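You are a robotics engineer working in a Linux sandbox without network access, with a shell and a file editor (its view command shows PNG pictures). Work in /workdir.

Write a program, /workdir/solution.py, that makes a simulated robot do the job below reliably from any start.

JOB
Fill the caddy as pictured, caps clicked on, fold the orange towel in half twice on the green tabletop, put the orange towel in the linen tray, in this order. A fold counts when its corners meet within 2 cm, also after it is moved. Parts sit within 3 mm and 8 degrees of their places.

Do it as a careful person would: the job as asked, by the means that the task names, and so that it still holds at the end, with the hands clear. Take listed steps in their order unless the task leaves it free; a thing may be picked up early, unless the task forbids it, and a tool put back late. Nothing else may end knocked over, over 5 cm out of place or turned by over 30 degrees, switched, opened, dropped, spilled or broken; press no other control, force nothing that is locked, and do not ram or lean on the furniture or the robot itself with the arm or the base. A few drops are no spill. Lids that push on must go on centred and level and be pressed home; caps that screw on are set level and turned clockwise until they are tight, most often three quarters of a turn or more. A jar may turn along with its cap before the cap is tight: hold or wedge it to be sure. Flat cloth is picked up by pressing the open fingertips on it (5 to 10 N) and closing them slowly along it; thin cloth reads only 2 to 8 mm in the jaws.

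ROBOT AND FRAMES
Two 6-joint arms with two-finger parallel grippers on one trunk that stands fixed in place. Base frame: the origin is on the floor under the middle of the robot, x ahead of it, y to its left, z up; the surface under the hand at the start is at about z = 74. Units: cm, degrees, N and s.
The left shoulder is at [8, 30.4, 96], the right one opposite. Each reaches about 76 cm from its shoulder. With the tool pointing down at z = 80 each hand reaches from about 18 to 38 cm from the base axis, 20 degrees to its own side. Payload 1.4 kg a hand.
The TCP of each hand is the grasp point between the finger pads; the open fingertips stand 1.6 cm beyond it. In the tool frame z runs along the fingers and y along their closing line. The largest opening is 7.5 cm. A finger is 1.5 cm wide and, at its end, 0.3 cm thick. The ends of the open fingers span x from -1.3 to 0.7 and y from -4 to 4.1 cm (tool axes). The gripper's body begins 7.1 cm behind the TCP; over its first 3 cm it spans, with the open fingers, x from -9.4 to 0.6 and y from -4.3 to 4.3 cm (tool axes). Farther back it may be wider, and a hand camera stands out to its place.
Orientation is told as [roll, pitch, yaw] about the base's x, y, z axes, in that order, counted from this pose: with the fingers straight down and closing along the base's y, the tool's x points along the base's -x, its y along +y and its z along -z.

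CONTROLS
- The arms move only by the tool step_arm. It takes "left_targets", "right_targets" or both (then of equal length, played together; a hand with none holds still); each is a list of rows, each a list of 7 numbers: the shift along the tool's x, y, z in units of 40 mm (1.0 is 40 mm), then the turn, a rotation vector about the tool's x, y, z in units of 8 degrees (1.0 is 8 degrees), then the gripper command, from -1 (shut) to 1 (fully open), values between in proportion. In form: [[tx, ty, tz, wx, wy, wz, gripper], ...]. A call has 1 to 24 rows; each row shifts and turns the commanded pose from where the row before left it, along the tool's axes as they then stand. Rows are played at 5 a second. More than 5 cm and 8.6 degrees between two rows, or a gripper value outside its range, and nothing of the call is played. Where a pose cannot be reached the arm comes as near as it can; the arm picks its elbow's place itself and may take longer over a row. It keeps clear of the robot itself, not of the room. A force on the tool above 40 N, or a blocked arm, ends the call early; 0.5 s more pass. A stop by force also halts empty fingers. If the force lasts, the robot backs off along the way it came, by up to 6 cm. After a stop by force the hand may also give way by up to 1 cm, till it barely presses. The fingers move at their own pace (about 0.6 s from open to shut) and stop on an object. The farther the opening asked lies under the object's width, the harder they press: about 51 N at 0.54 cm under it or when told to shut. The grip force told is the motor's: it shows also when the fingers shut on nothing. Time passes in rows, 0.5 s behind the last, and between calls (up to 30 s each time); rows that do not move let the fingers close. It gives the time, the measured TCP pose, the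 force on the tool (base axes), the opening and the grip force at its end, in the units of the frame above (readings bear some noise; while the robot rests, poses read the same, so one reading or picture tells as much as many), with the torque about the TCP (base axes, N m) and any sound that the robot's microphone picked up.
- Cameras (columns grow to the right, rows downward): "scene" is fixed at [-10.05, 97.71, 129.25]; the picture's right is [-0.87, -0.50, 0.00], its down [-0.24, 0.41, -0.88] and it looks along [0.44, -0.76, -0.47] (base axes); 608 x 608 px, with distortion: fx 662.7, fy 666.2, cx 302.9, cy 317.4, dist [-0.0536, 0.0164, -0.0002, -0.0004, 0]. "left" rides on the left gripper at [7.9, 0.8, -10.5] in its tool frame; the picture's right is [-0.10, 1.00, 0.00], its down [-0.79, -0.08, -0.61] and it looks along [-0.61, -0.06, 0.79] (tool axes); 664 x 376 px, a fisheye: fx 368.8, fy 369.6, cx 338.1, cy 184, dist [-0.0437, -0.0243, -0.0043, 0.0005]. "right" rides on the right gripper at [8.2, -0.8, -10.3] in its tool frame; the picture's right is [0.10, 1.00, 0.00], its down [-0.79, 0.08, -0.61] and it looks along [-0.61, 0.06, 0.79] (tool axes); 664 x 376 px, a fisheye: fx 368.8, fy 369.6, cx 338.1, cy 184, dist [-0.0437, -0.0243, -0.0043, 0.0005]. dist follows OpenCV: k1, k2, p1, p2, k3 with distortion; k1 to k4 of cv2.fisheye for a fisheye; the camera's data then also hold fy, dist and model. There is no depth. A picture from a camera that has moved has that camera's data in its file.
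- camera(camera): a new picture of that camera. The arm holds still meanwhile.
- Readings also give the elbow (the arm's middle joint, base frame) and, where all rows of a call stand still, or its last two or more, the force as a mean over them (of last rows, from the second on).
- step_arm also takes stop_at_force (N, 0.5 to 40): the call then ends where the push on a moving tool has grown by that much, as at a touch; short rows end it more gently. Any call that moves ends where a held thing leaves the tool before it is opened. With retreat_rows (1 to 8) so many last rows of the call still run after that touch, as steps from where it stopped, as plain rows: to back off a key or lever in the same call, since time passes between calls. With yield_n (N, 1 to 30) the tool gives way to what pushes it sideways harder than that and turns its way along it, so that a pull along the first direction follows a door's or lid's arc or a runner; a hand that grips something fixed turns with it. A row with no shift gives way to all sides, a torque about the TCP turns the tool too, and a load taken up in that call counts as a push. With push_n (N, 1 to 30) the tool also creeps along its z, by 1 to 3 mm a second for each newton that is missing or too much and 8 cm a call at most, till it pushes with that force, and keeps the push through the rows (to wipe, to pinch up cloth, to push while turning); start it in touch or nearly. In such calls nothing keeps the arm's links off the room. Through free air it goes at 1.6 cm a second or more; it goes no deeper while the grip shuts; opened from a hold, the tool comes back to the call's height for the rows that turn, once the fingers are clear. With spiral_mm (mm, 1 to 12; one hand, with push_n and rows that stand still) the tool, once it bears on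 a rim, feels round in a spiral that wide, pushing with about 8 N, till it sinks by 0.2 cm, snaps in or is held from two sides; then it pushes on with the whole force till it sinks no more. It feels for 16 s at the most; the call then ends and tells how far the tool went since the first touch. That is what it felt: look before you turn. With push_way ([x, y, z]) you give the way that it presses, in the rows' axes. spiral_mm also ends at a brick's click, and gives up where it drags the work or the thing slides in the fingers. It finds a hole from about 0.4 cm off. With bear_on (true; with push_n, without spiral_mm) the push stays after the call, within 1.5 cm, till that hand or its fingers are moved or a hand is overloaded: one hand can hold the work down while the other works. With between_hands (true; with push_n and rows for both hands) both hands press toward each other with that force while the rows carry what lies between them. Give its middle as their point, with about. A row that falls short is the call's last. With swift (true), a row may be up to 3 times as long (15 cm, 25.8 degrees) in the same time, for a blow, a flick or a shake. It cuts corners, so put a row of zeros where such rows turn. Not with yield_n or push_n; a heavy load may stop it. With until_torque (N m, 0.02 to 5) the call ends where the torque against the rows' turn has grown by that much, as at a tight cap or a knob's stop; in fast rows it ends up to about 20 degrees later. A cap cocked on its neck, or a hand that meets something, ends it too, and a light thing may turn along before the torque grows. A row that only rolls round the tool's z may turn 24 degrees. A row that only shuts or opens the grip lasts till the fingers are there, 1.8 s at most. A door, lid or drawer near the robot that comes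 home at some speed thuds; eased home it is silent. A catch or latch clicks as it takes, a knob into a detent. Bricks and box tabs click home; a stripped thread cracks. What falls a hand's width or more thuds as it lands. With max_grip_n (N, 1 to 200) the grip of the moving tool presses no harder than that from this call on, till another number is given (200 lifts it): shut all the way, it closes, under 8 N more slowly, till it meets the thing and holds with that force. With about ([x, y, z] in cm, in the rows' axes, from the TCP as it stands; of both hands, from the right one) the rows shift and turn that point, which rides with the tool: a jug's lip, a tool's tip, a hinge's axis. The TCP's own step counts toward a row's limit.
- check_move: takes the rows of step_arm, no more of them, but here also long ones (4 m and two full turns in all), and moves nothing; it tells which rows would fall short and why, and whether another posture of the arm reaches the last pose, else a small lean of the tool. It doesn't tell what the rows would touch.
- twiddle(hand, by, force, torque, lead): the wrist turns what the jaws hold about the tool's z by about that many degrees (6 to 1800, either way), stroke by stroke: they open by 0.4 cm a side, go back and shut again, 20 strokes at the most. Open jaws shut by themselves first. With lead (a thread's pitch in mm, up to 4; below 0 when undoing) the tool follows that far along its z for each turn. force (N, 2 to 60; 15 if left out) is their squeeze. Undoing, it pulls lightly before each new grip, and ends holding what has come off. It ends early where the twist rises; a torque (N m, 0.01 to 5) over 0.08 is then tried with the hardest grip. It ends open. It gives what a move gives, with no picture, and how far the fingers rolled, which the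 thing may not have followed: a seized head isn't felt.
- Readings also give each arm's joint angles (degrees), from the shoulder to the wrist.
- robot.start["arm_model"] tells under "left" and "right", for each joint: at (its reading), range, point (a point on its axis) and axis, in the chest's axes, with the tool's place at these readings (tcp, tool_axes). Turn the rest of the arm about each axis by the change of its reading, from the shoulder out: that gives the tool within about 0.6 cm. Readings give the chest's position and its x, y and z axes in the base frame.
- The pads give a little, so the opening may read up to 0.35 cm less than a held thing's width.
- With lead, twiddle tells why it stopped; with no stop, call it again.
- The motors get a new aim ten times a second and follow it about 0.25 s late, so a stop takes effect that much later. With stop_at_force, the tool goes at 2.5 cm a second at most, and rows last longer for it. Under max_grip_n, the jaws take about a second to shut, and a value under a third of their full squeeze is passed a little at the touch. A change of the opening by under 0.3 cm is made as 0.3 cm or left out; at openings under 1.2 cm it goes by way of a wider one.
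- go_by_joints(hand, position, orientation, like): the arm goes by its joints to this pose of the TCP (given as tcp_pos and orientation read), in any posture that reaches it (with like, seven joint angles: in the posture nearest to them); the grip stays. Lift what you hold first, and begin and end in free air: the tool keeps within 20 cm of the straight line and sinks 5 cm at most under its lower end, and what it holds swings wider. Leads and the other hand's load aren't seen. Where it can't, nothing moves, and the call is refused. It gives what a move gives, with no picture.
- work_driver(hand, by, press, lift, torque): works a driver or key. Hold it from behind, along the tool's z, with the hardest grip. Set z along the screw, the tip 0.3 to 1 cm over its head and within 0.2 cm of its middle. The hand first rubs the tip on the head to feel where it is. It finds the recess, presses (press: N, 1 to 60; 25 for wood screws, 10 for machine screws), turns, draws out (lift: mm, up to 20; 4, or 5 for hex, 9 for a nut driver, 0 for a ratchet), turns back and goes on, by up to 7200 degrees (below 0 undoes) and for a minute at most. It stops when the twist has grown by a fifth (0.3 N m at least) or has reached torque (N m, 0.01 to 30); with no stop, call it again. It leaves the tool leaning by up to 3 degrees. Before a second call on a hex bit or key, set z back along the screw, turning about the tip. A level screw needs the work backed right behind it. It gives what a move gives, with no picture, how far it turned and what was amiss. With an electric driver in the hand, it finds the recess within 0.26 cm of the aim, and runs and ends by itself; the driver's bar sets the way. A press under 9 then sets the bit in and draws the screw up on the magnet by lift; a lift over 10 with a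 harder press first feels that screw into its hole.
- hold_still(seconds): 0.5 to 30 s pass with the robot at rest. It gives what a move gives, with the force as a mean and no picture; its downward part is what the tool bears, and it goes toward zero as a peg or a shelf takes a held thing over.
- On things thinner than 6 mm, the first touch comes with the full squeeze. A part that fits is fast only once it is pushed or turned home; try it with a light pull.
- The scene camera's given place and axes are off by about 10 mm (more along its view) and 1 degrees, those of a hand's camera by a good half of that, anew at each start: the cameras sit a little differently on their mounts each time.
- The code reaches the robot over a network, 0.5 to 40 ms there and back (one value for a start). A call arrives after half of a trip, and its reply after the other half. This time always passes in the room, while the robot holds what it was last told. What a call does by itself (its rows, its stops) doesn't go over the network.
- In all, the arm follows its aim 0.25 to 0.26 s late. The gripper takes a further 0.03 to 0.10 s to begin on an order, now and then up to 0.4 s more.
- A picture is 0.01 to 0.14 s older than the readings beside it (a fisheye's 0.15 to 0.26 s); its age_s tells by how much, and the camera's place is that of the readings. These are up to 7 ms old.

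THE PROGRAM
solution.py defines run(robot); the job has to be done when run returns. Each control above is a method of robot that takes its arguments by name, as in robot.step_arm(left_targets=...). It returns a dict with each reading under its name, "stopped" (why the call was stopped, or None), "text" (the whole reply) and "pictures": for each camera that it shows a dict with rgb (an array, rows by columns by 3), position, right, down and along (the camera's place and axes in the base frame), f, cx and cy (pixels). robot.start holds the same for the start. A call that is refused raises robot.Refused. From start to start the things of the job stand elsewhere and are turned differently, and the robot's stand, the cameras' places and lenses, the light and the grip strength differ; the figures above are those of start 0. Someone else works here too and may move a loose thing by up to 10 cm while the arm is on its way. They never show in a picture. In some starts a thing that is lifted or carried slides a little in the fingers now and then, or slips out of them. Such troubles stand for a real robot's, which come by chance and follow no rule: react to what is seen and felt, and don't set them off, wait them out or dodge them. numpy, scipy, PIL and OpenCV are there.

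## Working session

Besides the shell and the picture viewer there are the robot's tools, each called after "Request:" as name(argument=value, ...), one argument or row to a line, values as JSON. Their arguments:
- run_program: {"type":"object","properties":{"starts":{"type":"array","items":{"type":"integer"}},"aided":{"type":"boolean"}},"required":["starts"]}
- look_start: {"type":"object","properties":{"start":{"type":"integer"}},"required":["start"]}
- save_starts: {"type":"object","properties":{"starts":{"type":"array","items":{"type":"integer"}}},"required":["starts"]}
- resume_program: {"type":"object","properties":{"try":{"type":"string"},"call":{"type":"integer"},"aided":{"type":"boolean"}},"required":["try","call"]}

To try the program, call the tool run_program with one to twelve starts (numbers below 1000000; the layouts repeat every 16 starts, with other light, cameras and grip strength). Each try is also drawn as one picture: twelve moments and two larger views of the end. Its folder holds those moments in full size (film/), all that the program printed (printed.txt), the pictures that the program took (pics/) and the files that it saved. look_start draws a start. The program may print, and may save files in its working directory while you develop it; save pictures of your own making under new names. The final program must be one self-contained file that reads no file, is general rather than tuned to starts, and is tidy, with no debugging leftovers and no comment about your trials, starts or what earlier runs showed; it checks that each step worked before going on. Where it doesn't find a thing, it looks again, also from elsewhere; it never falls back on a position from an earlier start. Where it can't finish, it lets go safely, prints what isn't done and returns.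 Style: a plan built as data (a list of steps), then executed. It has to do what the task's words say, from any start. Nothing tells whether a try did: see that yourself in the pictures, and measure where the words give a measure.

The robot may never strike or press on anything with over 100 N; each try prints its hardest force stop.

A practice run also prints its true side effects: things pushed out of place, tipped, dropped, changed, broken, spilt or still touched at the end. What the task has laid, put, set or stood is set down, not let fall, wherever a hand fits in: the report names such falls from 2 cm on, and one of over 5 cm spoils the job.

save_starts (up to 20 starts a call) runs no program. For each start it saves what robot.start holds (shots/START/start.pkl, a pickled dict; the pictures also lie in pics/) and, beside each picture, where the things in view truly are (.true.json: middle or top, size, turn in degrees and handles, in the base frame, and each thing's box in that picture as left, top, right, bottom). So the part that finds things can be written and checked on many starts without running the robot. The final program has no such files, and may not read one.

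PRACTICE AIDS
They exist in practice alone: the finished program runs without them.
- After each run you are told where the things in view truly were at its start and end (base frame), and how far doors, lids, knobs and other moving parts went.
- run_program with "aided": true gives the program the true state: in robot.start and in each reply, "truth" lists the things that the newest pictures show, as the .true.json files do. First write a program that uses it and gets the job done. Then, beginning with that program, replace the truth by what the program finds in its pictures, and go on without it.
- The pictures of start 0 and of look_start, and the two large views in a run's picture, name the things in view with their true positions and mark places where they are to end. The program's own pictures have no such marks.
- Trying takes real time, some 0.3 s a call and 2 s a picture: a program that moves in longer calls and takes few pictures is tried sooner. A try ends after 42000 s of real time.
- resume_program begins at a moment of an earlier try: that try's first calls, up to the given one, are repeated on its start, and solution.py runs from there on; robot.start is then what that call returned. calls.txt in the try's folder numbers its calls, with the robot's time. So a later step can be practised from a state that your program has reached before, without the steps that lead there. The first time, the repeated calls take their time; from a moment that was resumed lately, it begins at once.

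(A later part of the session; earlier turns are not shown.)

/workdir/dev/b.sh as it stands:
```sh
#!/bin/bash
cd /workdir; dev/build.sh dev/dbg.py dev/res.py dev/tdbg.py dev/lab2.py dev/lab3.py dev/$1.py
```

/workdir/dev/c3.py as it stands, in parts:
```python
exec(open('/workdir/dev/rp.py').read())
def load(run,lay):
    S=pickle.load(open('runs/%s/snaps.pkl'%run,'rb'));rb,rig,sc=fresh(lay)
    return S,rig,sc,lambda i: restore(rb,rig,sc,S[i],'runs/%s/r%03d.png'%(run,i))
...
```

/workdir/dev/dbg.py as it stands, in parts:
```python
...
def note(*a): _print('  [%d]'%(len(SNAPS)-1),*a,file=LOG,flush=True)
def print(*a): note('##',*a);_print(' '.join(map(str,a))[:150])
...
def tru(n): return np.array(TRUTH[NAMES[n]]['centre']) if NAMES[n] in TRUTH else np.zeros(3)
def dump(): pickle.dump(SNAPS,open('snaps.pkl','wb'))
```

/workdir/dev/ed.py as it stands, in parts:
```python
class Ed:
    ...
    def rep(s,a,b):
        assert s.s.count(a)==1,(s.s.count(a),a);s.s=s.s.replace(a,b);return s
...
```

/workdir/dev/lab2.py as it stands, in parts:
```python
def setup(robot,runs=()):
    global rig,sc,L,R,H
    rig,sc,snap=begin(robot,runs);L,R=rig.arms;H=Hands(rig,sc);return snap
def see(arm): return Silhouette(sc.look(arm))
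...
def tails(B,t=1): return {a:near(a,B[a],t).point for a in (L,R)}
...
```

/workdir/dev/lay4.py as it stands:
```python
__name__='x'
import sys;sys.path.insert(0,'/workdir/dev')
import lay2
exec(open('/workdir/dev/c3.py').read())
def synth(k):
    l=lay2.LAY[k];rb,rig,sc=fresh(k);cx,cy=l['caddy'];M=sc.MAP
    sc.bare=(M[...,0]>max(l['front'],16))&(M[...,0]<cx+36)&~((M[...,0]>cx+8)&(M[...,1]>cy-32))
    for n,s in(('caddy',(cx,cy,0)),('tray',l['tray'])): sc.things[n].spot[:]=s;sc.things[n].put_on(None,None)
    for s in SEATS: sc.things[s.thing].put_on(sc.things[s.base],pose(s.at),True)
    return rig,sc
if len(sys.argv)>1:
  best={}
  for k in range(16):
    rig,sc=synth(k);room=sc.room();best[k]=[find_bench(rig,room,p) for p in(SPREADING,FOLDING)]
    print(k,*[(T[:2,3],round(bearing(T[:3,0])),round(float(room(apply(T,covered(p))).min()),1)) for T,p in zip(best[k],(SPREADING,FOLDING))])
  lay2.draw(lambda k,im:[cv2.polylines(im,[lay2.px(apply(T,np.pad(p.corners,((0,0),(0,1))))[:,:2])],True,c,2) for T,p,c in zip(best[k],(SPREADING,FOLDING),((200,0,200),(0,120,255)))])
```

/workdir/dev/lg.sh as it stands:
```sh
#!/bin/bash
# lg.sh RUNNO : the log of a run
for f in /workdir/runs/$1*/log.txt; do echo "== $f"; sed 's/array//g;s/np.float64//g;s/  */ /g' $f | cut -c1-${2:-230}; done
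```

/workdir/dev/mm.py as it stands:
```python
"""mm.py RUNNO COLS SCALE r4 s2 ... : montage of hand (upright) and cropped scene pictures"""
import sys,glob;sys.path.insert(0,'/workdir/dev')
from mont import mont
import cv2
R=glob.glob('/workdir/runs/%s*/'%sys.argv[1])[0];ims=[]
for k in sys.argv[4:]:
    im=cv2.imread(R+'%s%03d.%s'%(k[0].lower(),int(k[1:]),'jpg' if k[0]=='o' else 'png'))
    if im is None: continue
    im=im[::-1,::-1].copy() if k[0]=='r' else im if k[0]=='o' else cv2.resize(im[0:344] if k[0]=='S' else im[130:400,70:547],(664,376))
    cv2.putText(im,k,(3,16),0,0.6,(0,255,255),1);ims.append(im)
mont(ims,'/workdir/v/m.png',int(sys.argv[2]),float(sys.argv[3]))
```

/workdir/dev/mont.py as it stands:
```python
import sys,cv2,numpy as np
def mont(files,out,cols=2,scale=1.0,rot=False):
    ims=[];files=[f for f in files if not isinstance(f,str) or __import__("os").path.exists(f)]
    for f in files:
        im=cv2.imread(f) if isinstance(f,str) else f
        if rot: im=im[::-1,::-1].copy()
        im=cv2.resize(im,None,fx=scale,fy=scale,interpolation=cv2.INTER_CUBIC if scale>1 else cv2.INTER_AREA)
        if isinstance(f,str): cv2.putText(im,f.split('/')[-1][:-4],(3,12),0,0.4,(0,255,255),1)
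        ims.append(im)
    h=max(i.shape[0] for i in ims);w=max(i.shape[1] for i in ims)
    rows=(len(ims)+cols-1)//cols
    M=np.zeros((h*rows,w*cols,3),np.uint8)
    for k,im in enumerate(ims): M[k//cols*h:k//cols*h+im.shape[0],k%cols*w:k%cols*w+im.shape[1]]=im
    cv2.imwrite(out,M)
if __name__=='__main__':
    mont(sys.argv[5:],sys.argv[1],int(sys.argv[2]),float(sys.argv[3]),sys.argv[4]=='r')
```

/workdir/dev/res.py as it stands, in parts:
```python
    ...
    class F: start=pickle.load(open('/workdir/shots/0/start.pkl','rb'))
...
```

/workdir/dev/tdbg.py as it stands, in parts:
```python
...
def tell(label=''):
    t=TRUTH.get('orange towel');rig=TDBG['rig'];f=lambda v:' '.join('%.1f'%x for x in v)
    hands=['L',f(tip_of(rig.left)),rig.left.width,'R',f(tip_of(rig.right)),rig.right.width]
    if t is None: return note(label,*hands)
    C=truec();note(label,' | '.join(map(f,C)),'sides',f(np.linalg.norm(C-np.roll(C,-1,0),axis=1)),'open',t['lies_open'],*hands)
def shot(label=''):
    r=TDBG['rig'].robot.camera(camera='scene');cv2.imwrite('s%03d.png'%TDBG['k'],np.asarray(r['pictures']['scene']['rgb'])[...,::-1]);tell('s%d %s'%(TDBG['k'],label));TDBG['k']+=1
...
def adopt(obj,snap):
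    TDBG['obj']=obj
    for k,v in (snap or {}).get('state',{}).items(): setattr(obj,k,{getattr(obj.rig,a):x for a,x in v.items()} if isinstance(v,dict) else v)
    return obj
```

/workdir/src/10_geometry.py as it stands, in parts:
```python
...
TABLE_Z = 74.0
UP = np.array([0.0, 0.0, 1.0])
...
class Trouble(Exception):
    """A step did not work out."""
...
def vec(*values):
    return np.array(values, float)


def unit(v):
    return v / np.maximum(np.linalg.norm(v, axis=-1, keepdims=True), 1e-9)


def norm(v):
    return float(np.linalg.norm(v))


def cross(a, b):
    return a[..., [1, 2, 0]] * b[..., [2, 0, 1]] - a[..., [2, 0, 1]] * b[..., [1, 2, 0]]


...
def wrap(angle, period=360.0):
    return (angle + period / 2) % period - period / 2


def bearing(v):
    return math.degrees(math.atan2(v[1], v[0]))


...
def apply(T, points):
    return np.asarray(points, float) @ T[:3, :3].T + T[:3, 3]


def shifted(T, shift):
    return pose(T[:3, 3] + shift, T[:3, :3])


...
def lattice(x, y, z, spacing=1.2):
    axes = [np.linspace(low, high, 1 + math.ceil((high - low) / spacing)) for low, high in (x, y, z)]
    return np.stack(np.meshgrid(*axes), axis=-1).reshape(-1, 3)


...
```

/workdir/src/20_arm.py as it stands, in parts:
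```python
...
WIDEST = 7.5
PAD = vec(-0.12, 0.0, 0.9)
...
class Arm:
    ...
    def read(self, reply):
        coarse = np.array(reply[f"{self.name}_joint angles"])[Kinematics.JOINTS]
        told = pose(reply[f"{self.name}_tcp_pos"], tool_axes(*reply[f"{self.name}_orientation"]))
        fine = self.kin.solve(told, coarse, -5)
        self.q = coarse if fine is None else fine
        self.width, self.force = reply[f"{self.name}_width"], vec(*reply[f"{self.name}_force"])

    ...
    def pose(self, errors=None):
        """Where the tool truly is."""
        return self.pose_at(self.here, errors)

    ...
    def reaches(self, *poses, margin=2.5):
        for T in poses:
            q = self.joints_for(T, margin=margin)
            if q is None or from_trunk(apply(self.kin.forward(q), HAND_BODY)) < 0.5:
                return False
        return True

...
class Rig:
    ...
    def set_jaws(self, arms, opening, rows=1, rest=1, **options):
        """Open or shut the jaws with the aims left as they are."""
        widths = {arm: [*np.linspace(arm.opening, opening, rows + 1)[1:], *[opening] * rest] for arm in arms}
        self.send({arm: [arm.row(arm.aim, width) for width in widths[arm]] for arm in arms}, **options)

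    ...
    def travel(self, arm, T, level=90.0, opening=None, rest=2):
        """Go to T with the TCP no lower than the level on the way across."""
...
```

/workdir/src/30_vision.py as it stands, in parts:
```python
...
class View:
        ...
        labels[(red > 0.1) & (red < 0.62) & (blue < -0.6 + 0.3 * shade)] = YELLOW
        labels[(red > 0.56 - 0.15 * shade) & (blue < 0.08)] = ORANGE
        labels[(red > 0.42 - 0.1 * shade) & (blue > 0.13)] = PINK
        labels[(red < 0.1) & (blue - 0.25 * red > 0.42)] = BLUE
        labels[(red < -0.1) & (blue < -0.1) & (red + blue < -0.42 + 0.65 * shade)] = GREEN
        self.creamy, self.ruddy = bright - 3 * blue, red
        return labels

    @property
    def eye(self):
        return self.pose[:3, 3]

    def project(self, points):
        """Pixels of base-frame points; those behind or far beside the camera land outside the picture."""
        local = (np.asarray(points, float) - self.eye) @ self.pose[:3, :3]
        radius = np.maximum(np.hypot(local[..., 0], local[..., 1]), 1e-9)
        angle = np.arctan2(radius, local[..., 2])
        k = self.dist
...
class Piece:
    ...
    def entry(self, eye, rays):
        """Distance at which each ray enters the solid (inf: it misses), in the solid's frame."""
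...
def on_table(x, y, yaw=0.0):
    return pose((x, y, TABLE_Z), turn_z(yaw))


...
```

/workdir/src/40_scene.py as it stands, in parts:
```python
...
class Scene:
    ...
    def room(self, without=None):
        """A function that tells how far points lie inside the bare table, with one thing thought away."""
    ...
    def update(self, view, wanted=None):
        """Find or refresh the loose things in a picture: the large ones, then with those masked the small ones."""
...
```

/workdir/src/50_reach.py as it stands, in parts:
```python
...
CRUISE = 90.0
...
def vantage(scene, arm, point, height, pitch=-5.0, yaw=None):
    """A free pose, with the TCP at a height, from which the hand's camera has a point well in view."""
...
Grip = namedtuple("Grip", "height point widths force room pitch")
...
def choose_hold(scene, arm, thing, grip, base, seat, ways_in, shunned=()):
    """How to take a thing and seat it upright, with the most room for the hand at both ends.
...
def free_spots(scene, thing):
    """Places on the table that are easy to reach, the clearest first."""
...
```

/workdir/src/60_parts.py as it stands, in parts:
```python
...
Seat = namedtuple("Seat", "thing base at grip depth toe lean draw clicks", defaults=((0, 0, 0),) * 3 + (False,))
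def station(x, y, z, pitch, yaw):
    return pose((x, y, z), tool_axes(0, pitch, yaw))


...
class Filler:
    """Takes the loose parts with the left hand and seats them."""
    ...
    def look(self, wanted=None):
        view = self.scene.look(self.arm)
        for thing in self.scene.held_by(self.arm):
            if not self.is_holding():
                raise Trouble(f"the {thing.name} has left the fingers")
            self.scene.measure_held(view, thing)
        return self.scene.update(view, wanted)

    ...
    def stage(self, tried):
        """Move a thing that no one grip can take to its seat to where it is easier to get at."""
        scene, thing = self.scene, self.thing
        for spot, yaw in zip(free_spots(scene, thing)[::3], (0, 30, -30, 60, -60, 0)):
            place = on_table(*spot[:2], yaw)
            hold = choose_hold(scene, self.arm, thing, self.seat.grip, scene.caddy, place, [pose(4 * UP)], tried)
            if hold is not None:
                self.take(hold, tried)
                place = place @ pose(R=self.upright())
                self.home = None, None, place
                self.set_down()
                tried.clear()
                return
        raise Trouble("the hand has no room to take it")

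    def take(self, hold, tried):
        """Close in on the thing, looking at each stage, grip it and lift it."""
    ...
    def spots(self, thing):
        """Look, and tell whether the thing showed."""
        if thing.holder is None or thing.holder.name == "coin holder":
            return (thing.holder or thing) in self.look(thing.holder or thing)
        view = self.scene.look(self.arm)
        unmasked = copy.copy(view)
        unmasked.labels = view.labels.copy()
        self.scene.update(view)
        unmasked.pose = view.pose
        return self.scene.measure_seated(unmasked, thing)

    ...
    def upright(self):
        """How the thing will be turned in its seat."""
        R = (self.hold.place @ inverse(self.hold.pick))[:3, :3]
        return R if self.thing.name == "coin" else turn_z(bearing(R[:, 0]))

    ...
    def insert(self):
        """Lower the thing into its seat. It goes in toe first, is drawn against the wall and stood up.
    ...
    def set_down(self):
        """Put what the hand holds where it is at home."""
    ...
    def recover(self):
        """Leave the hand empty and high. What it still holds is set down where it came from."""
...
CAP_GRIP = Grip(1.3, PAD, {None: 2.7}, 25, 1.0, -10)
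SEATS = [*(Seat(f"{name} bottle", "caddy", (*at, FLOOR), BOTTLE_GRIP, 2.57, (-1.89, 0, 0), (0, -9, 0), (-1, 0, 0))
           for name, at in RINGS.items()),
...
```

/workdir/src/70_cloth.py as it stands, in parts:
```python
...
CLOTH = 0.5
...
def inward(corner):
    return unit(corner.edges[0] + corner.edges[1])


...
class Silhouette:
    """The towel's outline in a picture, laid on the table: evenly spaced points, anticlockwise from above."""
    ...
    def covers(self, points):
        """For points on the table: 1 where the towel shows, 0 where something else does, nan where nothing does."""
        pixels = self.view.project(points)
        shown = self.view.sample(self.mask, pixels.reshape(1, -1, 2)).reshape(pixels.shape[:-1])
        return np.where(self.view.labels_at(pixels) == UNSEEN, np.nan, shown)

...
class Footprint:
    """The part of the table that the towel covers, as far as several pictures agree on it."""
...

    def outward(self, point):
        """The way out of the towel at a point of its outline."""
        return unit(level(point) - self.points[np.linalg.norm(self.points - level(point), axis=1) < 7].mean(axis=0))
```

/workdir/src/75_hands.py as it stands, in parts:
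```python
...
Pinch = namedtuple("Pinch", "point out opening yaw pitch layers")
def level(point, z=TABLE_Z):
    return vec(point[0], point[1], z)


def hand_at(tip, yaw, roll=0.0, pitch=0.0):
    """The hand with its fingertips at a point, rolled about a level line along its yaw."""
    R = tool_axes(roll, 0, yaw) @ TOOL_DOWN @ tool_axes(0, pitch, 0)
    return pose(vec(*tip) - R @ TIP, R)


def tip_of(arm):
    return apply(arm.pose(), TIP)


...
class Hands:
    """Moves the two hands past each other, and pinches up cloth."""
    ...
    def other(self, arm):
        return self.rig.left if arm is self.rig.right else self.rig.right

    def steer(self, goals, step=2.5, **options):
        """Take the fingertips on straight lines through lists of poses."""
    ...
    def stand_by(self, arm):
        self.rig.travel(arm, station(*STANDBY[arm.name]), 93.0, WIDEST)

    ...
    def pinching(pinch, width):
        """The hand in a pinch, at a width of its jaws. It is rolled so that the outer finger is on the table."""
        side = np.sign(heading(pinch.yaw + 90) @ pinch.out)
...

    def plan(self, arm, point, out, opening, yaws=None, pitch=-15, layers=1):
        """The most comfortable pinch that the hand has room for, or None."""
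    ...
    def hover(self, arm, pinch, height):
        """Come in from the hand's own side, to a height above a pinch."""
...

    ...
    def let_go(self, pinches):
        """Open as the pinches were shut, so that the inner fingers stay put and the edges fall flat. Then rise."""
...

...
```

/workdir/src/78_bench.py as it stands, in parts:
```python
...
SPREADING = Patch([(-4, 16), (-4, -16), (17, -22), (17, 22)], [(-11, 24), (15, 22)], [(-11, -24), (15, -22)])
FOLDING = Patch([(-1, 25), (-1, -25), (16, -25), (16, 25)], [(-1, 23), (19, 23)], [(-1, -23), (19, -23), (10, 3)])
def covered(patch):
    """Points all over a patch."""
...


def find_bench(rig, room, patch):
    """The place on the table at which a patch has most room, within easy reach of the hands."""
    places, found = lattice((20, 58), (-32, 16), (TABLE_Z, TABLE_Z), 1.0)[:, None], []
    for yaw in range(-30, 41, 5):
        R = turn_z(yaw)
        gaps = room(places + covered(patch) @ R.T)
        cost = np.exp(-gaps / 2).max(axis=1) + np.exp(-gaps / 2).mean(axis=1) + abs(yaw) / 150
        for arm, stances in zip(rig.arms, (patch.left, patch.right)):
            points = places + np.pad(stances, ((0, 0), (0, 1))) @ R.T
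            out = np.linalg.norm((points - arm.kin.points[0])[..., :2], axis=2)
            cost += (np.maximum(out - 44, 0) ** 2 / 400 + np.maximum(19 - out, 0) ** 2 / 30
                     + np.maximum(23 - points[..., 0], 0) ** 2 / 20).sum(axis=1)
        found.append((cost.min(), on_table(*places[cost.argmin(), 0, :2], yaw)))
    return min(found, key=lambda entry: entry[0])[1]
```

View /workdir/v/m.png

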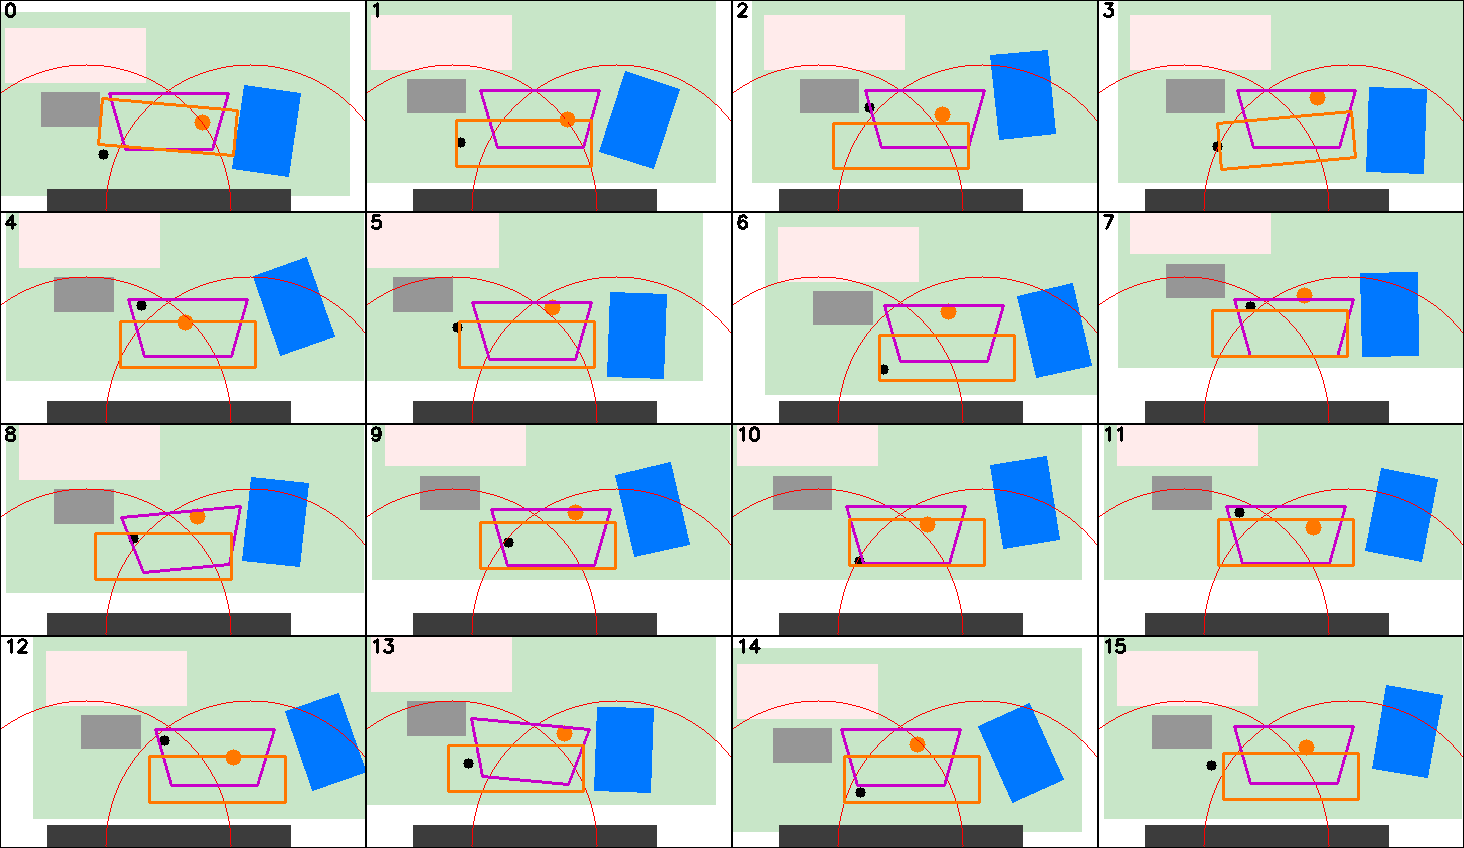

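```bash
cd /workdir && dev/lg.sh 051 170 | grep -E "hang|span|laid" | head -4; python3 - <<'EOF'
import sys;sys.path.insert(0,'dev')
from ed import Ed
with Ed('src/78_bench.py') as e:
    e.rep('''            out = np.linalg.norm((points - arm.kin.points[0])[..., :2], axis=2)
''','''            x, y, _ = np.moveaxis(points - arm.kin.points[0], -1, 0)
            out, twist = np.hypot(x, y), arm.side * (np.degrees(np.arctan2(y, x)) - yaw)
''')
    e.rep("+ np.maximum(23 - points[..., 0], 0) ** 2 / 20).sum(axis=1)","+ np.maximum(23 - points[..., 0], 0) ** 2 / 20 + np.maximum(twist - 18, 0) ** 2 / 500).sum(axis=1)")
with Ed('src/60_parts.py') as e:
    e.rep('''        scene, thing = self.scene, self.thing
        for spot, yaw in zip(free_spots(scene, thing)[::3], (0, 30, -30, 60, -60, 0)):
            place = on_table(*spot[:2], yaw)
            hold = choose_hold(scene, self.arm, thing, self.seat.grip, scene.caddy, place, [pose(4 * UP)], tried)
            if hold is not None:
                self.take(hold, tried)
                place = place @ pose(R=self.upright())
                self.home = None, None, place
                self.set_down()
                tried.clear()
                return
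        raise Trouble("the hand has no room to take it")
''','''        spots = free_spots(self.scene, self.thing)[::3]
        self.carry([on_table(*spot[:2], yaw) for spot, yaw in zip(spots, (0, 30, -30, 60, -60, 0))], tried)

    def carry(self, places, tried):
        """Set the thing down at the first of some places that the hand can take it to, and return that place."""
        for place in places:
            hold = choose_hold(self.scene, self.arm, self.thing, self.seat.grip, self.scene.caddy, place, [pose(4 * UP)], tried)
            if hold is not None:
                self.take(hold, tried)
                self.home = None, None, place @ pose(R=self.upright())
                self.set_down()
                tried.clear()
                return place
        raise Trouble("the hand has no room to take it")

    def shift_holder(self, places):
        """Stand the coin's holder at one of some places, and see that it is there."""
        self.seat, self.thing, self.base = ASIDE, self.scene.things[ASIDE.thing], self.scene.caddy
        tried = []
        for _ in range(6):
            self.survey([self.thing], 0)
            if not self.thing.found:
                break
            try:
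                goal = self.carry(places, tried)[:3, 3]
                self.rig.travel(self.arm, vantage(self.scene, self.arm, goal, CRUISE - 2), CRUISE - 2, WIDEST)
                if self.spots(self.thing) and norm(self.thing.pose()[:3, 3] - goal) < 2:
                    return
            except Trouble as trouble:
                print(f"{self.thing.name}: {trouble}")
                self.recover()
        raise Trouble(f"the {self.thing.name} could not be moved")
''')
    e.rep('''SEATS = [*(''','''ASIDE = Seat("coin holder", None, None, Grip(1.0, PAD + (0, 0, 0.3), {0: 0.9}, 15, 1.2, -5), 0.0)
SEATS = [*(''')
EOF
cat > src/80_towel.py <<'EOF'
# ---------------------------------------------------------------- folding the towel

LENGTH, BREADTH = 50.0, 30.0
DEPTH, INSET = 3.8, 1.5
OVERVIEW = {"left": [(30, 22, 98, 0, -70), (42, 8, 96, -10, 0), (25, 2, 96, 0, -20), (22, 24, 98, 5, 0)],
            "right": [(32, -8, 96, -5, 50), (38, -2, 93, -12, 30), (28, -30, 100, 5, -20), (32, -45, 95, 10, 0),
                      (24, -18, 98, 5, 20), (44, -24, 97, -15, 0), (30, -50, 100, 0, -35), (24, -42, 100, 10, 0)]}


class Folder:
    """Spreads the towel with both hands, folds it twice and lays it in the tray."""

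    def __init__(self, rig, scene):
        self.rig, self.scene, self.hands = rig, scene, Hands(rig, scene)
        self.arms = self.left, self.right = rig.arms
        self.spreading = self.folding = self.middle = None
        self.span, self.by_corner, self.tails = 0.0, {}, {}

    # ---- looking

    def survey(self):
        """Find the tray, the towel and the room to work in."""
        scene, seen = self.scene, []
        for arm in self.arms:
            for count, place in enumerate(OVERVIEW[arm.name]):
                if (count < 6 or not scene.tray.found) and arm.reaches(station(*place)):
                    self.rig.travel(arm, station(*place), 93.0, WIDEST)
                    view = scene.look(arm)
                    seen.append(Silhouette(view))
                    scene.update(view.copy())
            self.hands.stand_by(arm)
        self.middle, room = Footprint(seen).middle, scene.room(scene.things["coin holder"])
        self.spreading, self.folding = (find_bench(self.rig, room, patch) for patch in (SPREADING, FOLDING))
        note("benches", [(T[:2, 3], round(bearing(T[:3, 0]))) for T in (self.spreading, self.folding)], self.middle, scene.tray.spot)

    def needed(self):
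        """Points of the table that the towel will pass over."""
        return np.vstack([apply(self.spreading, covered(SPREADING)), apply(self.folding, covered(FOLDING))])

    def view(self, arm, point, yaw, height=CRUISE, thick=CLOTH):
        self.rig.travel(arm, vantage(self.scene, arm, level(point), height, 0, yaw), min(height, CRUISE), WIDEST)
        return Silhouette(self.scene.look(arm), thick)

    def footprint(self):
        """Look at the towel from several sides."""
        seen = []
        for arm, yaws in ((self.right, (10, 75)), (self.left, (-65,))):
            self.hands.stand_by(self.hands.other(arm))
            for yaw in yaws:
                seen.append(self.view(arm, self.middle, yaw, 94.0))
                self.middle = Footprint(seen).middle
        self.hands.stand_by(self.left)
        return Footprint(seen)

    def corner_near(self, arm, point, within, thick=CLOTH, fits=lambda corner: True):
        """The plainest corner that a hand's camera shows near a point, or None."""
        corners = Silhouette(self.scene.look(arm), thick).corners()
        note("corners", arm.name, point[:2], [(c.point[:2].round(1).tolist(), round(c.angle), round(float(c.flaw), 2), round(bearing(inward(c)))) for c in corners if c.flaw < 1.3 and norm(c.point - level(point)) < 2 * within])
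        corners = [c for c in corners if c.flaw < 0.75 and norm(c.point - level(point)) < within and fits(c)]
        return min(corners, key=lambda c: c.flaw + 0.3 * norm(c.point - level(point)) / within, default=None)

    # ---- holding

    def corner_pinch(self, arm, corner):
        """The pinch that takes a corner over the edge that runs towards the other hand."""
        along = corner.edges[0 if arm is self.left else 1]
        into = arm.side * cross(UP, along)
        return self.hands.plan(arm, corner.point + DEPTH * into + INSET * along, -into, DEPTH + 1.2, [bearing(along)], 0)

    def take_corner(self, arm, corner):
        pinch = self.corner_pinch(arm, corner)
        if pinch is not None:
            self.hands.hover(arm, pinch, 2.5)
            corner = self.corner_near(arm, corner.point, 3.0)
            pinch = corner and self.corner_pinch(arm, corner)
        self.by_corner[arm] = pinch is not None and self.hands.pinch({arm: pinch})
        return self.by_corner[arm]

    def take_end(self, arm, footprint, way):
        """Pinch the towel up where it reaches farthest some way. Returns the pinch."""
        self.by_corner[arm], room, failures = False, self.scene.room(), 0
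        for end in footprint.ends_towards(way):
            out, depth = footprint.outward(end), (4.5, 6.0)[failures % 2]
            pinch = room(end[None])[0] > 1.5 and self.hands.plan(arm, end - depth * out, out, depth + 1.2, pitch=-5)
            if pinch and failures < 3:
                self.hands.hover(arm, pinch, 5.0)
                if Silhouette(self.scene.look(arm)).covers(pinch.point[None])[0] == 0:
                    raise Trouble("the towel has been moved")
                if self.hands.pinch({arm: pinch}):
                    return pinch
                failures += 1
        raise Trouble(f"the {arm.name} hand gets no hold of the towel")

    def held(self, bench, ahead, height, slack=0.0):
        """Both hands' poses with the towel between them, over a bench."""
        poses = {}
        for arm in self.arms:
            tip = apply(bench, (ahead, arm.side * (self.span - slack) / 2, height))
            poses[arm] = hand_at(tip, within_twist(arm, tip, bearing(bench[:3, 0]) - 90 * arm.side * self.by_corner[arm]))
        return poses

    def carry(self, stages, step=2.5, **options):
        self.hands.steer({arm: [stage[arm] for stage in stages] for arm in stages[0]}, step, **options)
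        if not all(map(self.hands.holds, stages[0])):
            raise Trouble("the towel has left the fingers")

    def between_hands(self):
        return norm(tip_of(self.left) - tip_of(self.right))

    def stretch(self):
        """Lift the towel and draw the hands apart until it holds them back."""
        self.span = max(self.between_hands(), 24.0)
        self.carry([{arm: shifted(arm.pose(), 10 * UP) for arm in self.arms}, self.held(self.spreading, 2, 36)])
        while self.span - self.between_hands() < 1.2 and self.span < 60:
            self.span += 2.0
            self.carry([self.held(self.spreading, 2, 36)], rest=1)
        note("span", self.span, self.between_hands())
        self.span = self.between_hands() - 1.0

    # ---- spreading

    def lay_out(self, hang):
        """Draw the hanging towel down onto the table, so that its free corners trail and lie flat."""
        bench, narrower = self.spreading, max(0.0, self.span - 40)
        self.carry([self.held(bench, -12, hang + 4)], rest=8)
        shot("hang")
        self.carry([self.held(bench, -12, hang + 2), self.held(bench, 6, hang - 4), self.held(bench, 15, hang - 12, narrower / 3),
                    self.held(bench, 15, 4, narrower)], 2.0, rest=1)
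        shot("laid")

    def regrip(self, arm, aside):
        """Take the corner that trails on a hand's side or, if it is not plain, the end there."""
        bench = self.spreading
        expected = apply(bench, (0, arm.side * aside, 0))
        self.rig.travel(arm, vantage(self.scene, arm, expected, 88.0, 0, -30 * arm.side), 88.0, WIDEST)
        corner = self.corner_near(arm, expected, 12.0, fits=lambda c: inward(c) @ bench[:3, 0] > 0.2)
        if corner is None or not self.take_corner(arm, corner):
            footprint = Footprint([self.view(arm, expected, -30 * arm.side)])
            self.take_end(arm, footprint, bench[:3, :3] @ unit(vec(-1, 0.8 * arm.side, 0)))

    def spread(self):
        """Get the two corners of a long edge into the hands.

        Held by its ends, the towel hangs over a diagonal and the other two corners trail when it is laid out.
        If both hands change over to those they hold the other diagonal, and if one does, they hold a long edge.
        """
        footprint = self.footprint()
        left_end, right_end = sorted(footprint.ends(), key=lambda end: -end[1])
        way = unit(unit(left_end - right_end) + vec(0, 0.3, 0))
        pinch = self.take_end(self.right, footprint, -way)
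        self.carry([{self.right: hand_at(level(left_end + (8, -24, 0), 84.0), pinch.yaw)}])
        self.take_end(self.left, footprint, way)
        diagonal = True
        for _ in range(5):
            self.stretch()
            if all(self.by_corner.values()) and not diagonal:
                return
            self.lay_out(25.0 if any(self.by_corner.values()) or not diagonal else 22.0)
            keepers = [arm for arm in self.arms if self.by_corner[arm] and diagonal][:1]
            changing = [arm for arm in self.arms if arm not in keepers]
            self.rig.set_jaws(changing, WIDEST, rest=3)
            self.hands.steer({arm: [shifted(arm.pose(), 11 * UP)] for arm in changing})
            for arm in changing:
                self.regrip(arm, 16.0 if diagonal else 22.0)
            diagonal = diagonal and not keepers
        raise Trouble("the towel will not spread")

    # ---- the first fold

    def over(self, corners, ahead, height):
        """The pinches that hold a long edge at some distance from two corners on the table."""
        along = unit(corners[self.right] - corners[self.left])
        into = cross(UP, along)
        return {arm: Pinch(corners[arm] + ahead * into + arm.side * INSET * along + height * UP, -into, DEPTH + 1.2,
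                           within_twist(arm, corners[arm], bearing(arm.side * along)), 0, 1) for arm in self.arms}

    def carry_over_tails(self, stages, step=1.5):
        self.carry([{arm: Hands.pinching(pinch, 0.0) for arm, pinch in self.over(self.tails, *stage).items()}
                    for stage in stages], step, rest=2)

    def find_corners(self, expected, within):
        corners = {arm: self.corner_near(arm, expected[arm], within) for arm in self.arms}
        if None in corners.values():
            raise Trouble("the towel's corners do not lie flat")
        return {arm: corner.point for arm, corner in corners.items()}

    def fold_lengthwise(self):
        """Lay the lower half of the hanging towel on the table and bring the held edge back over it."""
        bench, hang = self.folding, BREADTH - 4.5
        self.carry([self.held(bench, -2, hang + 4)], rest=8)
        shot("hang")
        self.carry([self.held(bench, *stage) for stage in ((-2, hang + 1.3), (8, hang - 2.7), (16, hang - 9), (18, hang - 13),
                                                           (14, 10), (9, 7))], 1.5, rest=2)
        shot("back")
        self.tails = self.find_corners({arm: apply(bench, (0, arm.side * LENGTH / 2, 0)) for arm in self.arms}, 6.0)
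        self.carry_over_tails([(5, 4), (1.8, 1.2)], 1.0)
        self.hands.let_go(self.over(self.tails, 1.8, 1.2))
        shot("overhang")

    def match_corners(self):
        """Take the overhanging edge afresh, which gives a known grip, and put its corners on those below."""
        pinches = self.over(self.find_corners({arm: tail - 2.5 * self.folding[:3, 0] for arm, tail in self.tails.items()}, 3.5), DEPTH, 0)
        self.hands.steer({arm: [shifted(Hands.pinching(pinch, pinch.opening), 2.5 * UP)] for arm, pinch in pinches.items()},
                         opening=DEPTH + 1.2, rest=1)
        if not self.hands.pinch(pinches):
            raise Trouble("the fingers missed the corners")
        [self.scene.look(arm) for arm in self.arms]; tell("took")
        self.carry_over_tails([(6, 6), (12, 10), (16, 10.5), (12, 9), (8, 6)])
        self.tails = self.find_corners(self.tails, 3.0)
        self.carry_over_tails([(5, 3)], 1.0)
        self.tails = self.find_corners(self.tails, 1.5)
        self.carry_over_tails([(DEPTH - 0.5, 1.2)], 0.7)
        self.hands.let_go(self.over(self.tails, DEPTH - 0.5, 1.2))
        shot("folded")
EOF
python3 - <<'EOF'
import sys;sys.path.insert(0,'/workdir/dev')
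from ed import Ed
with Ed('/workdir/src/70_cloth.py') as e:
    e.rep('''    def outward(self, point):''','''    def ends_towards(self, way):
        """Points of the outline, a few centimetres apart, from the one that lies farthest some way."""
        rim, ends = self.GRID[self.mask & ~ndimage.binary_erosion(self.mask)], []
        for point in rim[np.argsort(-rim @ way)]:
            if (point - self.middle) @ way > 0 and all(norm(point - end) > 2.5 for end in ends):
                ends.append(level(point))
        return ends

    def outward(self, point):''')
with Ed('/workdir/src/75_hands.py') as e:
    e.rep('''def tip_of(arm):''','''def within_twist(arm, point, yaw):
    """The nearest yaw that the wrist can turn to at a point."""
    straight = bearing(point - arm.kin.points[0])
    return straight + float(np.clip(wrap(yaw - straight), -110, 110))


def tip_of(arm):''')
with Ed('/workdir/src/30_vision.py') as e:
    e.rep('''    @property
    def eye(self):''','''    def copy(self):
        twin = copy.copy(self)
        twin.labels = self.labels.copy()
        return twin

    @property
    def eye(self):''')
with Ed('/workdir/src/60_parts.py') as e:
    e.rep('''        unmasked = copy.copy(view)
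        unmasked.labels = view.labels.copy()
''','''        unmasked = view.copy()
''')
with Ed('/workdir/src/78_bench.py') as e:
    e.rep('''    return min(found, key=lambda entry: entry[0])[1]
''','''    return min(found, key=lambda entry: entry[0])[1]


def out_of_the_way(scene, thing, needed):
    """Places for a small thing that keep clear of some points, the nearest first."""
    spots = lattice((29, 48), (14, 54), (TABLE_Z, TABLE_Z), 3.0)
    spots = spots[(cdist(spots, needed).min(axis=1) > 10) & (scene.room(thing)(spots) > 6)]
    spots = spots[np.argsort(np.linalg.norm(spots - thing.pose()[:3, 3], axis=1))]
    return [on_table(*spot[:2], thing.spot[2]) for spot in spots[:8]]
''')
EOF
cat > /tmp/a.py <<'EOF'
__name__='x'
exec(open('/workdir/dev/c3.py').read())
for run,lay in(('050_start36',4),('050_start47',15)):
  S,rig,sc,go=load(run,lay)
  for i in range(len(S)):
    S[i].pop('bare',None);a=go(i);sc.look(a);S[i]['bare']=np.packbits(sc.bare)
  pickle.dump(S,open('runs/%s/snaps.pkl'%run,'wb'))
print([[bool(a.reaches(station(*p))) for p in OVERVIEW[a.name]] for a in rig.arms])
EOF
python3 /tmp/a.py
cat > dev/lab4.py <<'EOF'
def start(robot,runs=()):
    global F,W
    snap=setup(robot,runs);F=Filler(rig,sc);W=adopt(Folder(rig,sc),snap)
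EOF
sed -i 's#dev/lab3.py#dev/lab3.py dev/lab4.py#' dev/b.sh
cat > dev/e36.py <<'EOF'
def body(robot):
    start(robot,['050_start36']);H.stand_by(R)
    W.survey();h=sc.things['coin holder'];F.shift_holder(out_of_the_way(sc,h,W.needed()));note('holder',h.spot,tru('coin holder'))
    W.spread();see(L);W.fold_lengthwise();W.match_corners();see(L);see(R)
EOF
dev/b.sh e36
```

```text
 [6 c276] span 52 50.75647017695843 0.78 0.43
 [6 c276] s0 hang 26.1 -5.1 79.1 | 29.7 -47.5 98.8 | 22.9 -40.2 86.8 | 26.4 2.9 98.5 sides 46.9 15.6 44.8 21.0 open 0.21 L 27.2 2.2 100.2 0.78 R 26.9 -46.8 100.4 0.43
 [6 c276] s1 laid 42.0 -2.3 74.3 | 60.5 -42.1 80.5 | 45.8 -36.5 75.3 | 56.6 4.1 79.5 sides 44.3 16.6 42.2 16.8 open 0.39 L 57.0 3.1 81.3 0.78 R 57.2 -42.4 81.3 0.43
 [9 c303] span 47.5 46.03141897790871 0.52 0.43
[[True, True, True, True], [True, True, True, True, True, True, True, False]]Traceback (most recent call last):
  File "<stdin>", line 3, in <module>
  File "/workdir/dev/ed.py", line 2, in __init__
    def __init__(s,f): s.f='/workdir/'+f;s.s=open(s.f).read()
                                             ~~~~^^^^^
FileNotFoundError: [Errno 2] No such file or directory: '/workdir//workdir/src/70_cloth.py'
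```

Request:
resume_program(
  try="050_start36",
  call=255,
  aided=true,
)

```text
start 36: the program ran to its end; ended at 431 s after 3 calls; force stops 0; side effects: none; picture: runs/060_start36/film.png
truly, at the start (base frame, cm): shampoo bottle middle [27.8, 17.7, 79.1], turned 49.0 degrees; shower gel bottle middle [33.2, 44.6, 79.1], turned -77.0 degrees; conditioner bottle middle [30.1, 26.5, 79.1], turned -146.0 degrees; tooth mug middle [29.7, 38.2, 77.5], turned -1.0 degrees; guest soap middle [31.7, 8.3, 75.1], turned 63.0 degrees; small nail brush middle [45.9, 48.0, 75.2], turned 119.0 degrees; shower coin middle [50.6, 10.3, 75.8], turned -77.0 degrees; blue bottle cap middle [47.5, 15.9, 75.0], turned -74.0 degrees; green bottle cap middle [40.4, 38.8, 75.0], turned 72.0 degrees; pink bottle cap middle [36.2, 20.1, 75.0], turned 7.0 degrees; orange towel middle [44.5, -6.0, 76.1], its own corners [[42.2, -0.8, 74.2], [54.1, -11.9, 74.3], [48.3, -18.4, 74.7], [35.1, 3.6, 74.3]], 25% lying open; green tabletop top [57.0, -6.0, 74.0], turned 90.0 degrees; kit basket top [50.6, -46.2, 74.4], turned -71.0 degrees; token holder middle [50.8, 10.3, 74.7], turned -77.0 degrees; shower caddy middle [55.0, 31.5, 75.7], turned -90.0 degrees
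truly, at the end (base frame, cm): shampoo bottle middle [58.1, 38.7, 79.9], turned 83.0 degrees; shower gel bottle middle [58.2, 32.5, 79.9], turned -97.0 degrees; conditioner bottle middle [58.2, 26.3, 79.9], turned -146.0 degrees; tooth mug middle [51.9, 39.2, 78.3], turned -10.0 degrees; guest soap middle [51.8, 33.2, 75.9], turned 91.0 degrees; small nail brush middle [51.8, 26.5, 76.1], turned 91.0 degrees; shower coin middle [58.4, 21.8, 76.1], turned -89.0 degrees; blue bottle cap middle [58.1, 38.7, 84.9], turned -54.0 degrees; green bottle cap middle [58.2, 32.5, 84.9], turned 62.0 degrees; pink bottle cap middle [58.2, 26.3, 84.9], turned 18.0 degrees; orange towel middle [44.5, -6.0, 76.1], its own corners [[42.2, -0.8, 74.2], [54.1, -11.9, 74.3], [48.3, -18.4, 74.7], [35.1, 3.6, 74.3]], 25% lying open; green tabletop top [57.0, -6.0, 74.0], turned 90.0 degrees; kit basket top [50.6, -46.2, 74.4], turned -71.0 degrees; token holder middle [50.7, 10.6, 74.7], turned -77.0 degrees; linen tray middle [50.6, -46.2, 76.2], turned -71.0 degrees; shower caddy middle [54.9, 31.5, 75.7], turned -90.0 degrees
TROUBLE 'View' object has no attribute 'copy'
```

```bash
cd /workdir; dev/lg.sh 060 200
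```

```text
== /workdir/runs/060_start36/log.txt
 [-1 c0] resumed 050_start36 92 0.014142135623730649
 [0 c258] ## TROUBLE 'View' object has no attribute 'copy'
 [0 c258] survey:1958 < body:2318 < run:2271
```

```bash
cd /workdir && python3 - <<'EOF'
import sys;sys.path.insert(0,'/workdir/dev')
from ed import Ed
with Ed('src/70_cloth.py') as e:
    e.rep('''    def outward(self, point):''','''    def ends_towards(self, way):
        """Points of the outline, a few centimetres apart, from the one that lies farthest some way."""
        rim, ends = self.GRID[self.mask & ~ndimage.binary_erosion(self.mask)], []
        for point in rim[np.argsort(-rim @ way)]:
            if (point - self.middle) @ way > 0 and all(norm(point - end) > 2.5 for end in ends):
                ends.append(level(point))
        return ends

    def outward(self, point):''')
with Ed('src/75_hands.py') as e:
    e.rep('''def tip_of(arm):''','''def within_twist(arm, point, yaw):
    """The nearest yaw that the wrist can turn to at a point."""
    straight = bearing(point - arm.kin.points[0])
    return straight + float(np.clip(wrap(yaw - straight), -110, 110))


def tip_of(arm):''')
with Ed('src/30_vision.py') as e:
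    e.rep('''    @property
    def eye(self):''','''    def copy(self):
        twin = copy.copy(self)
        twin.labels = self.labels.copy()
        return twin

    @property
    def eye(self):''')
with Ed('src/60_parts.py') as e:
    e.rep('''        unmasked = copy.copy(view)
        unmasked.labels = view.labels.copy()
''','''        unmasked = view.copy()
''')
with Ed('src/78_bench.py') as e:
    e.rep('''    return min(found, key=lambda entry: entry[0])[1]
''','''    return min(found, key=lambda entry: entry[0])[1]


def out_of_the_way(scene, thing, needed):
    """Places for a small thing that keep clear of some points, the nearest first."""
    spots = lattice((29, 48), (14, 54), (TABLE_Z, TABLE_Z), 3.0)
    spots = spots[(cdist(spots, needed).min(axis=1) > 10) & (scene.room(thing)(spots) > 6)]
    spots = spots[np.argsort(np.linalg.norm(spots - thing.pose()[:3, 3], axis=1))]
    return [on_table(*spot[:2], thing.spot[2]) for spot in spots[:8]]
''')
with Ed('src/80_towel.py') as e: e.rep("(24, -42, 100, 10, 0)","(27, -42, 100, 8, 0)")
EOF
dev/b.sh e36
```

```text
(no output)
```

Request:
resume_program(
  try="050_start36",
  call=255,
  aided=true,
)

```text
start 36: the program ran to its end; ended at 730 s after 190 calls; force stops 0; side effects: kit towel is still touched; picture: runs/061_start36/film.png
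truly, at the start (base frame, cm): shampoo bottle middle [27.8, 17.7, 79.1], turned 49.0 degrees; shower gel bottle middle [33.2, 44.6, 79.1], turned -77.0 degrees; conditioner bottle middle [30.1, 26.5, 79.1], turned -146.0 degrees; tooth mug middle [29.7, 38.2, 77.5], turned -1.0 degrees; guest soap middle [31.7, 8.3, 75.1], turned 63.0 degrees; small nail brush middle [45.9, 48.0, 75.2], turned 119.0 degrees; shower coin middle [50.6, 10.3, 75.8], turned -77.0 degrees; blue bottle cap middle [47.5, 15.9, 75.0], turned -74.0 degrees; green bottle cap middle [40.4, 38.8, 75.0], turned 72.0 degrees; pink bottle cap middle [36.2, 20.1, 75.0], turned 7.0 degrees; orange towel middle [44.5, -6.0, 76.1], its own corners [[42.2, -0.8, 74.2], [54.1, -11.9, 74.3], [48.3, -18.4, 74.7], [35.1, 3.6, 74.3]], 25% lying open; green tabletop top [57.0, -6.0, 74.0], turned 90.0 degrees; kit basket top [50.6, -46.2, 74.4], turned -71.0 degrees; token holder middle [50.8, 10.3, 74.7], turned -77.0 degrees; shower caddy middle [55.0, 31.5, 75.7], turned -90.0 degrees
truly, at the end (base frame, cm): shampoo bottle middle [58.1, 38.7, 79.9], turned 83.0 degrees; shower gel bottle middle [58.2, 32.5, 79.9], turned -97.0 degrees; conditioner bottle middle [58.2, 26.3, 79.9], turned -146.0 degrees; tooth mug middle [51.9, 39.2, 78.3], turned -10.0 degrees; guest soap middle [51.8, 33.2, 75.9], turned 91.0 degrees; small nail brush middle [51.8, 26.5, 76.1], turned 91.0 degrees; shower coin middle [58.4, 21.8, 76.1], turned -89.0 degrees; blue bottle cap middle [58.1, 38.7, 84.9], turned -54.0 degrees; green bottle cap middle [58.2, 32.5, 84.9], turned 62.0 degrees; pink bottle cap middle [58.2, 26.3, 84.9], turned 18.0 degrees; orange towel middle [39.0, -6.8, 77.0], its own corners [[36.5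, 17.2, 80.8], [37.5, -30.6, 79.8], [37.4, -30.8, 81.2], [36.4, 15.9, 83.2]], 32% lying open; green tabletop top [57.0, -6.0, 74.0], turned 90.0 degrees; kit basket top [50.6, -46.2, 74.4], turned -71.0 degrees; token holder middle [41.9, 28.7, 74.7], turned -77.0 degrees; linen tray middle [50.6, -46.2, 76.2], turned -71.0 degrees; shower caddy middle [54.9, 31.5, 75.7], turned -90.0 degrees
TROUBLE the towel's corners do not lie flat
```

```bash
cd /workdir; dev/lg.sh 061 200
```

```text
== /workdir/runs/061_start36/log.txt
 [-1 c0] resumed 050_start36 92 0.014142135623730649
 [9 c277] benches [(([36., -7.]), 0), (([28., -7.]), 0)] [44.76 -7.2 74. ] [ 50.51 -47.05 18.96]
 [12 c284] took 0.9 [6.09 3.11 0.27] [-0.08 -5.25 10.65] [-0. -5. -0.35] [0.17 0.18 0.25]
 [15 c296] holder [42.47 28.42 11.69] [41.9 28.7 74.7]
 [19 c307] pinched [('right', ([ 50.23, -13.41]), 47, -5, 0.49)] [0.49]
 [20 c314] pinched [('left', ([39.11, 2.03]), 28, -5, 0.67)] [0.7]
 [20 c314] span 50.0 48.57911384433568
 [20 c314] s0 hang 27.2 10.4 80.0 | 26.4 -30.7 96.9 | 21.9 -23.8 87.8 | 22.2 17.8 100.2 sides 44.4 12.3 43.4 22.1 open 0.25 L 24.5 16.1 100.4 0.64 R 24.2 -30.5 100.0 0.46
 [20 c314] s1 laid 39.6 10.3 74.3 | 53.3 -27.2 75.3 | 44.7 -23.9 74.3 | 49.1 14.7 78.1 sides 39.9 9.3 39.0 11.1 open 0.4 L 51.4 12.7 78.2 0.64 R 50.9 -27.2 77.7 0.46
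 [21 c340] corners left [36. 9.] [([39.9, 9.8], 88, 0.26, -26), ([52.5, 19.1], 112, 0.57, -75)]
 [22 c342] corners left [39.9 9.76] [([39.8, 9.8], 90, 0.17, -27)]
 [22 c342] pinched [('left', ([43.84, 9.6 ]), -72, 0, 0.43)] [0.43]
 [23 c348] corners right [ 36. -23.] []
 [25 c352] pinched [('right', ([ 45.06, -19.25]), -52, -5, 0.49)] [0.49]
 [25 c352] span 56.95730237014352 54.806217478685106
 [25 c352] s2 hang 23.9 20.6 103.0 | 26.7 -21.4 81.5 | 27.8 -33.5 103.1 | 30.6 3.5 84.9 sides 47.3 24.8 41.3 25.8 open 0.21 L 24.2 19.0 103.3 0.41 R 24.0 -33.6 103.1 0.49
 [25 c352] s3 laid 51.2 14.6 78.4 | 42.9 -21.8 74.3 | 55.0 -27.0 78.2 | 53.1 6.4 74.3 sides 37.6 13.7 33.7 9.4 open 0.34 L 51.5 12.5 78.4 0.41 R 51.0 -27.2 77.8 0.49
 [26 c380] corners right [ 36. -23.] [([54.3, -33.0], 102, 0.94, 90)]
 [28 c384] pinched [('right', ([ 46.11, -20.81]), -53, -5, 0.38)] [0.38]
 [28 c384] span 45.92794940225071 44.045293339695256
 [28 c384] s4 hang 24.0 16.1 103.2 | 23.1 -28.2 103.5 | 35.1 -30.4 80.2 | 27.5 16.3 77.6 sides 44.3 26.3 47.4 25.8 open 0.23 L 24.3 14.4 103.3 0.41 R 24.1 -28.5 103.1 0.35
 [28 c384] s5 laid 51.6 14.9 78.5 | 50.3 -26.6 79.2 | 36.5 -33.5 74.3 | 31.8 15.7 74.3 sides 41.5 16.2 49.4 20.3 open 0.73 L 51.9 12.8 78.5 0.41 R 51.0 -27.1 78.0 0.35
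 [29 c404] corners left [36. 15.] [([32.2, 15.3], 91, 0.26, -45)]
 [30 c406] corners left [32.19 15.32] [([31.9, 15.2], 94, 0.24, -44)]
 [30 c406] pinched [('left', ([35.72, 13.68]), -91, 0, 0.41)] [0.46]
 [31 c412] corners right [ 36. -29.] [([36.0, -33.5], 97, 0.32, 50)]
 [32 c414] corners right [ 36.03 -33.47] [([35.8, -33.4], 98, 0.27, 51)]
 [32 c414] pinched [('right', ([ 39.34, -31.32]), 99, 0, 0.43)] [0.43]
 [32 c414] span 49.35015720637361 47.37329939658535
 [33 c422] s6 hang 27.8 18.0 77.6 | 28.5 -30.9 77.3 | 26.3 -31.3 103.3 | 25.7 16.6 105.6 sides 48.9 26.1 48.0 28.1 open 0.12 L 26.3 16.0 103.7 0.41 R 26.1 -30.5 103.8 0.43
 [33 c422] s7 back 28.6 17.9 74.3 | 30.0 -31.5 74.3 | 37.1 -30.9 81.1 | 37.4 16.4 83.0 sides 49.4 9.8 47.3 12.5 open 0.56 L 37.7 15.8 80.9 0.41 R 37.1 -30.1 81.2 0.41
 [34 c428] corners left [28. 18.] [([28.7, 17.5], 91, 0.15, -44)]
 [35 c429] corners right [ 28. -32.] [([29.6, -31.7], 97, 0.32, 46)]
 [35 c429] s8 overhang 27.9 18.0 74.3 | 29.7 -31.5 74.3 | 30.7 -31.0 74.9 | 27.5 17.1 75.8 sides 49.5 1.3 48.2 1.8 open 0.5 L 26.9 16.0 78.2 7.51 R 28.0 -30.2 78.6 7.45
 [36 c434] corners left [26.17 17.52] [([28.1, 17.7], 100, 0.72, -48)]
 [37 c435] corners right [ 27.11 -31.74] [([29.6, -31.7], 94, 0.29, 46)]
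 [37 c435] pinched [('left', ([31.9 , 16.32]), -88, 0, 0.7), ('right', ([ 33.35, -30.04]), 92, 0, 0.64)] [0.75, 0.67]
 [39 c442] took 31.9 17.4 76.9 | 33.2 -30.7 75.9 | 33.2 -30.9 77.4 | 31.7 16.1 79.3 sides 48.1 1.5 47.1 2.7 open 0.42 L 32.3 15.9 76.1 0.7 R 33.3 -29.9 76.1 0.64
 [40 c444] corners left [28.67 17.52] []
 [41 c445] corners right [ 29.61 -31.74] []
 [41 c445] ## TROUBLE the towel's corners do not lie flat
 [41 c445] find_corners:2138 < match_corners:2163 < body:2345 < run:2297
```

```bash
cd /workdir; python3 dev/mm.py 061 3 0.7 r23 r26 s6 s7 r34 r35 s8 r36 r37
```

```text
(no output)
```

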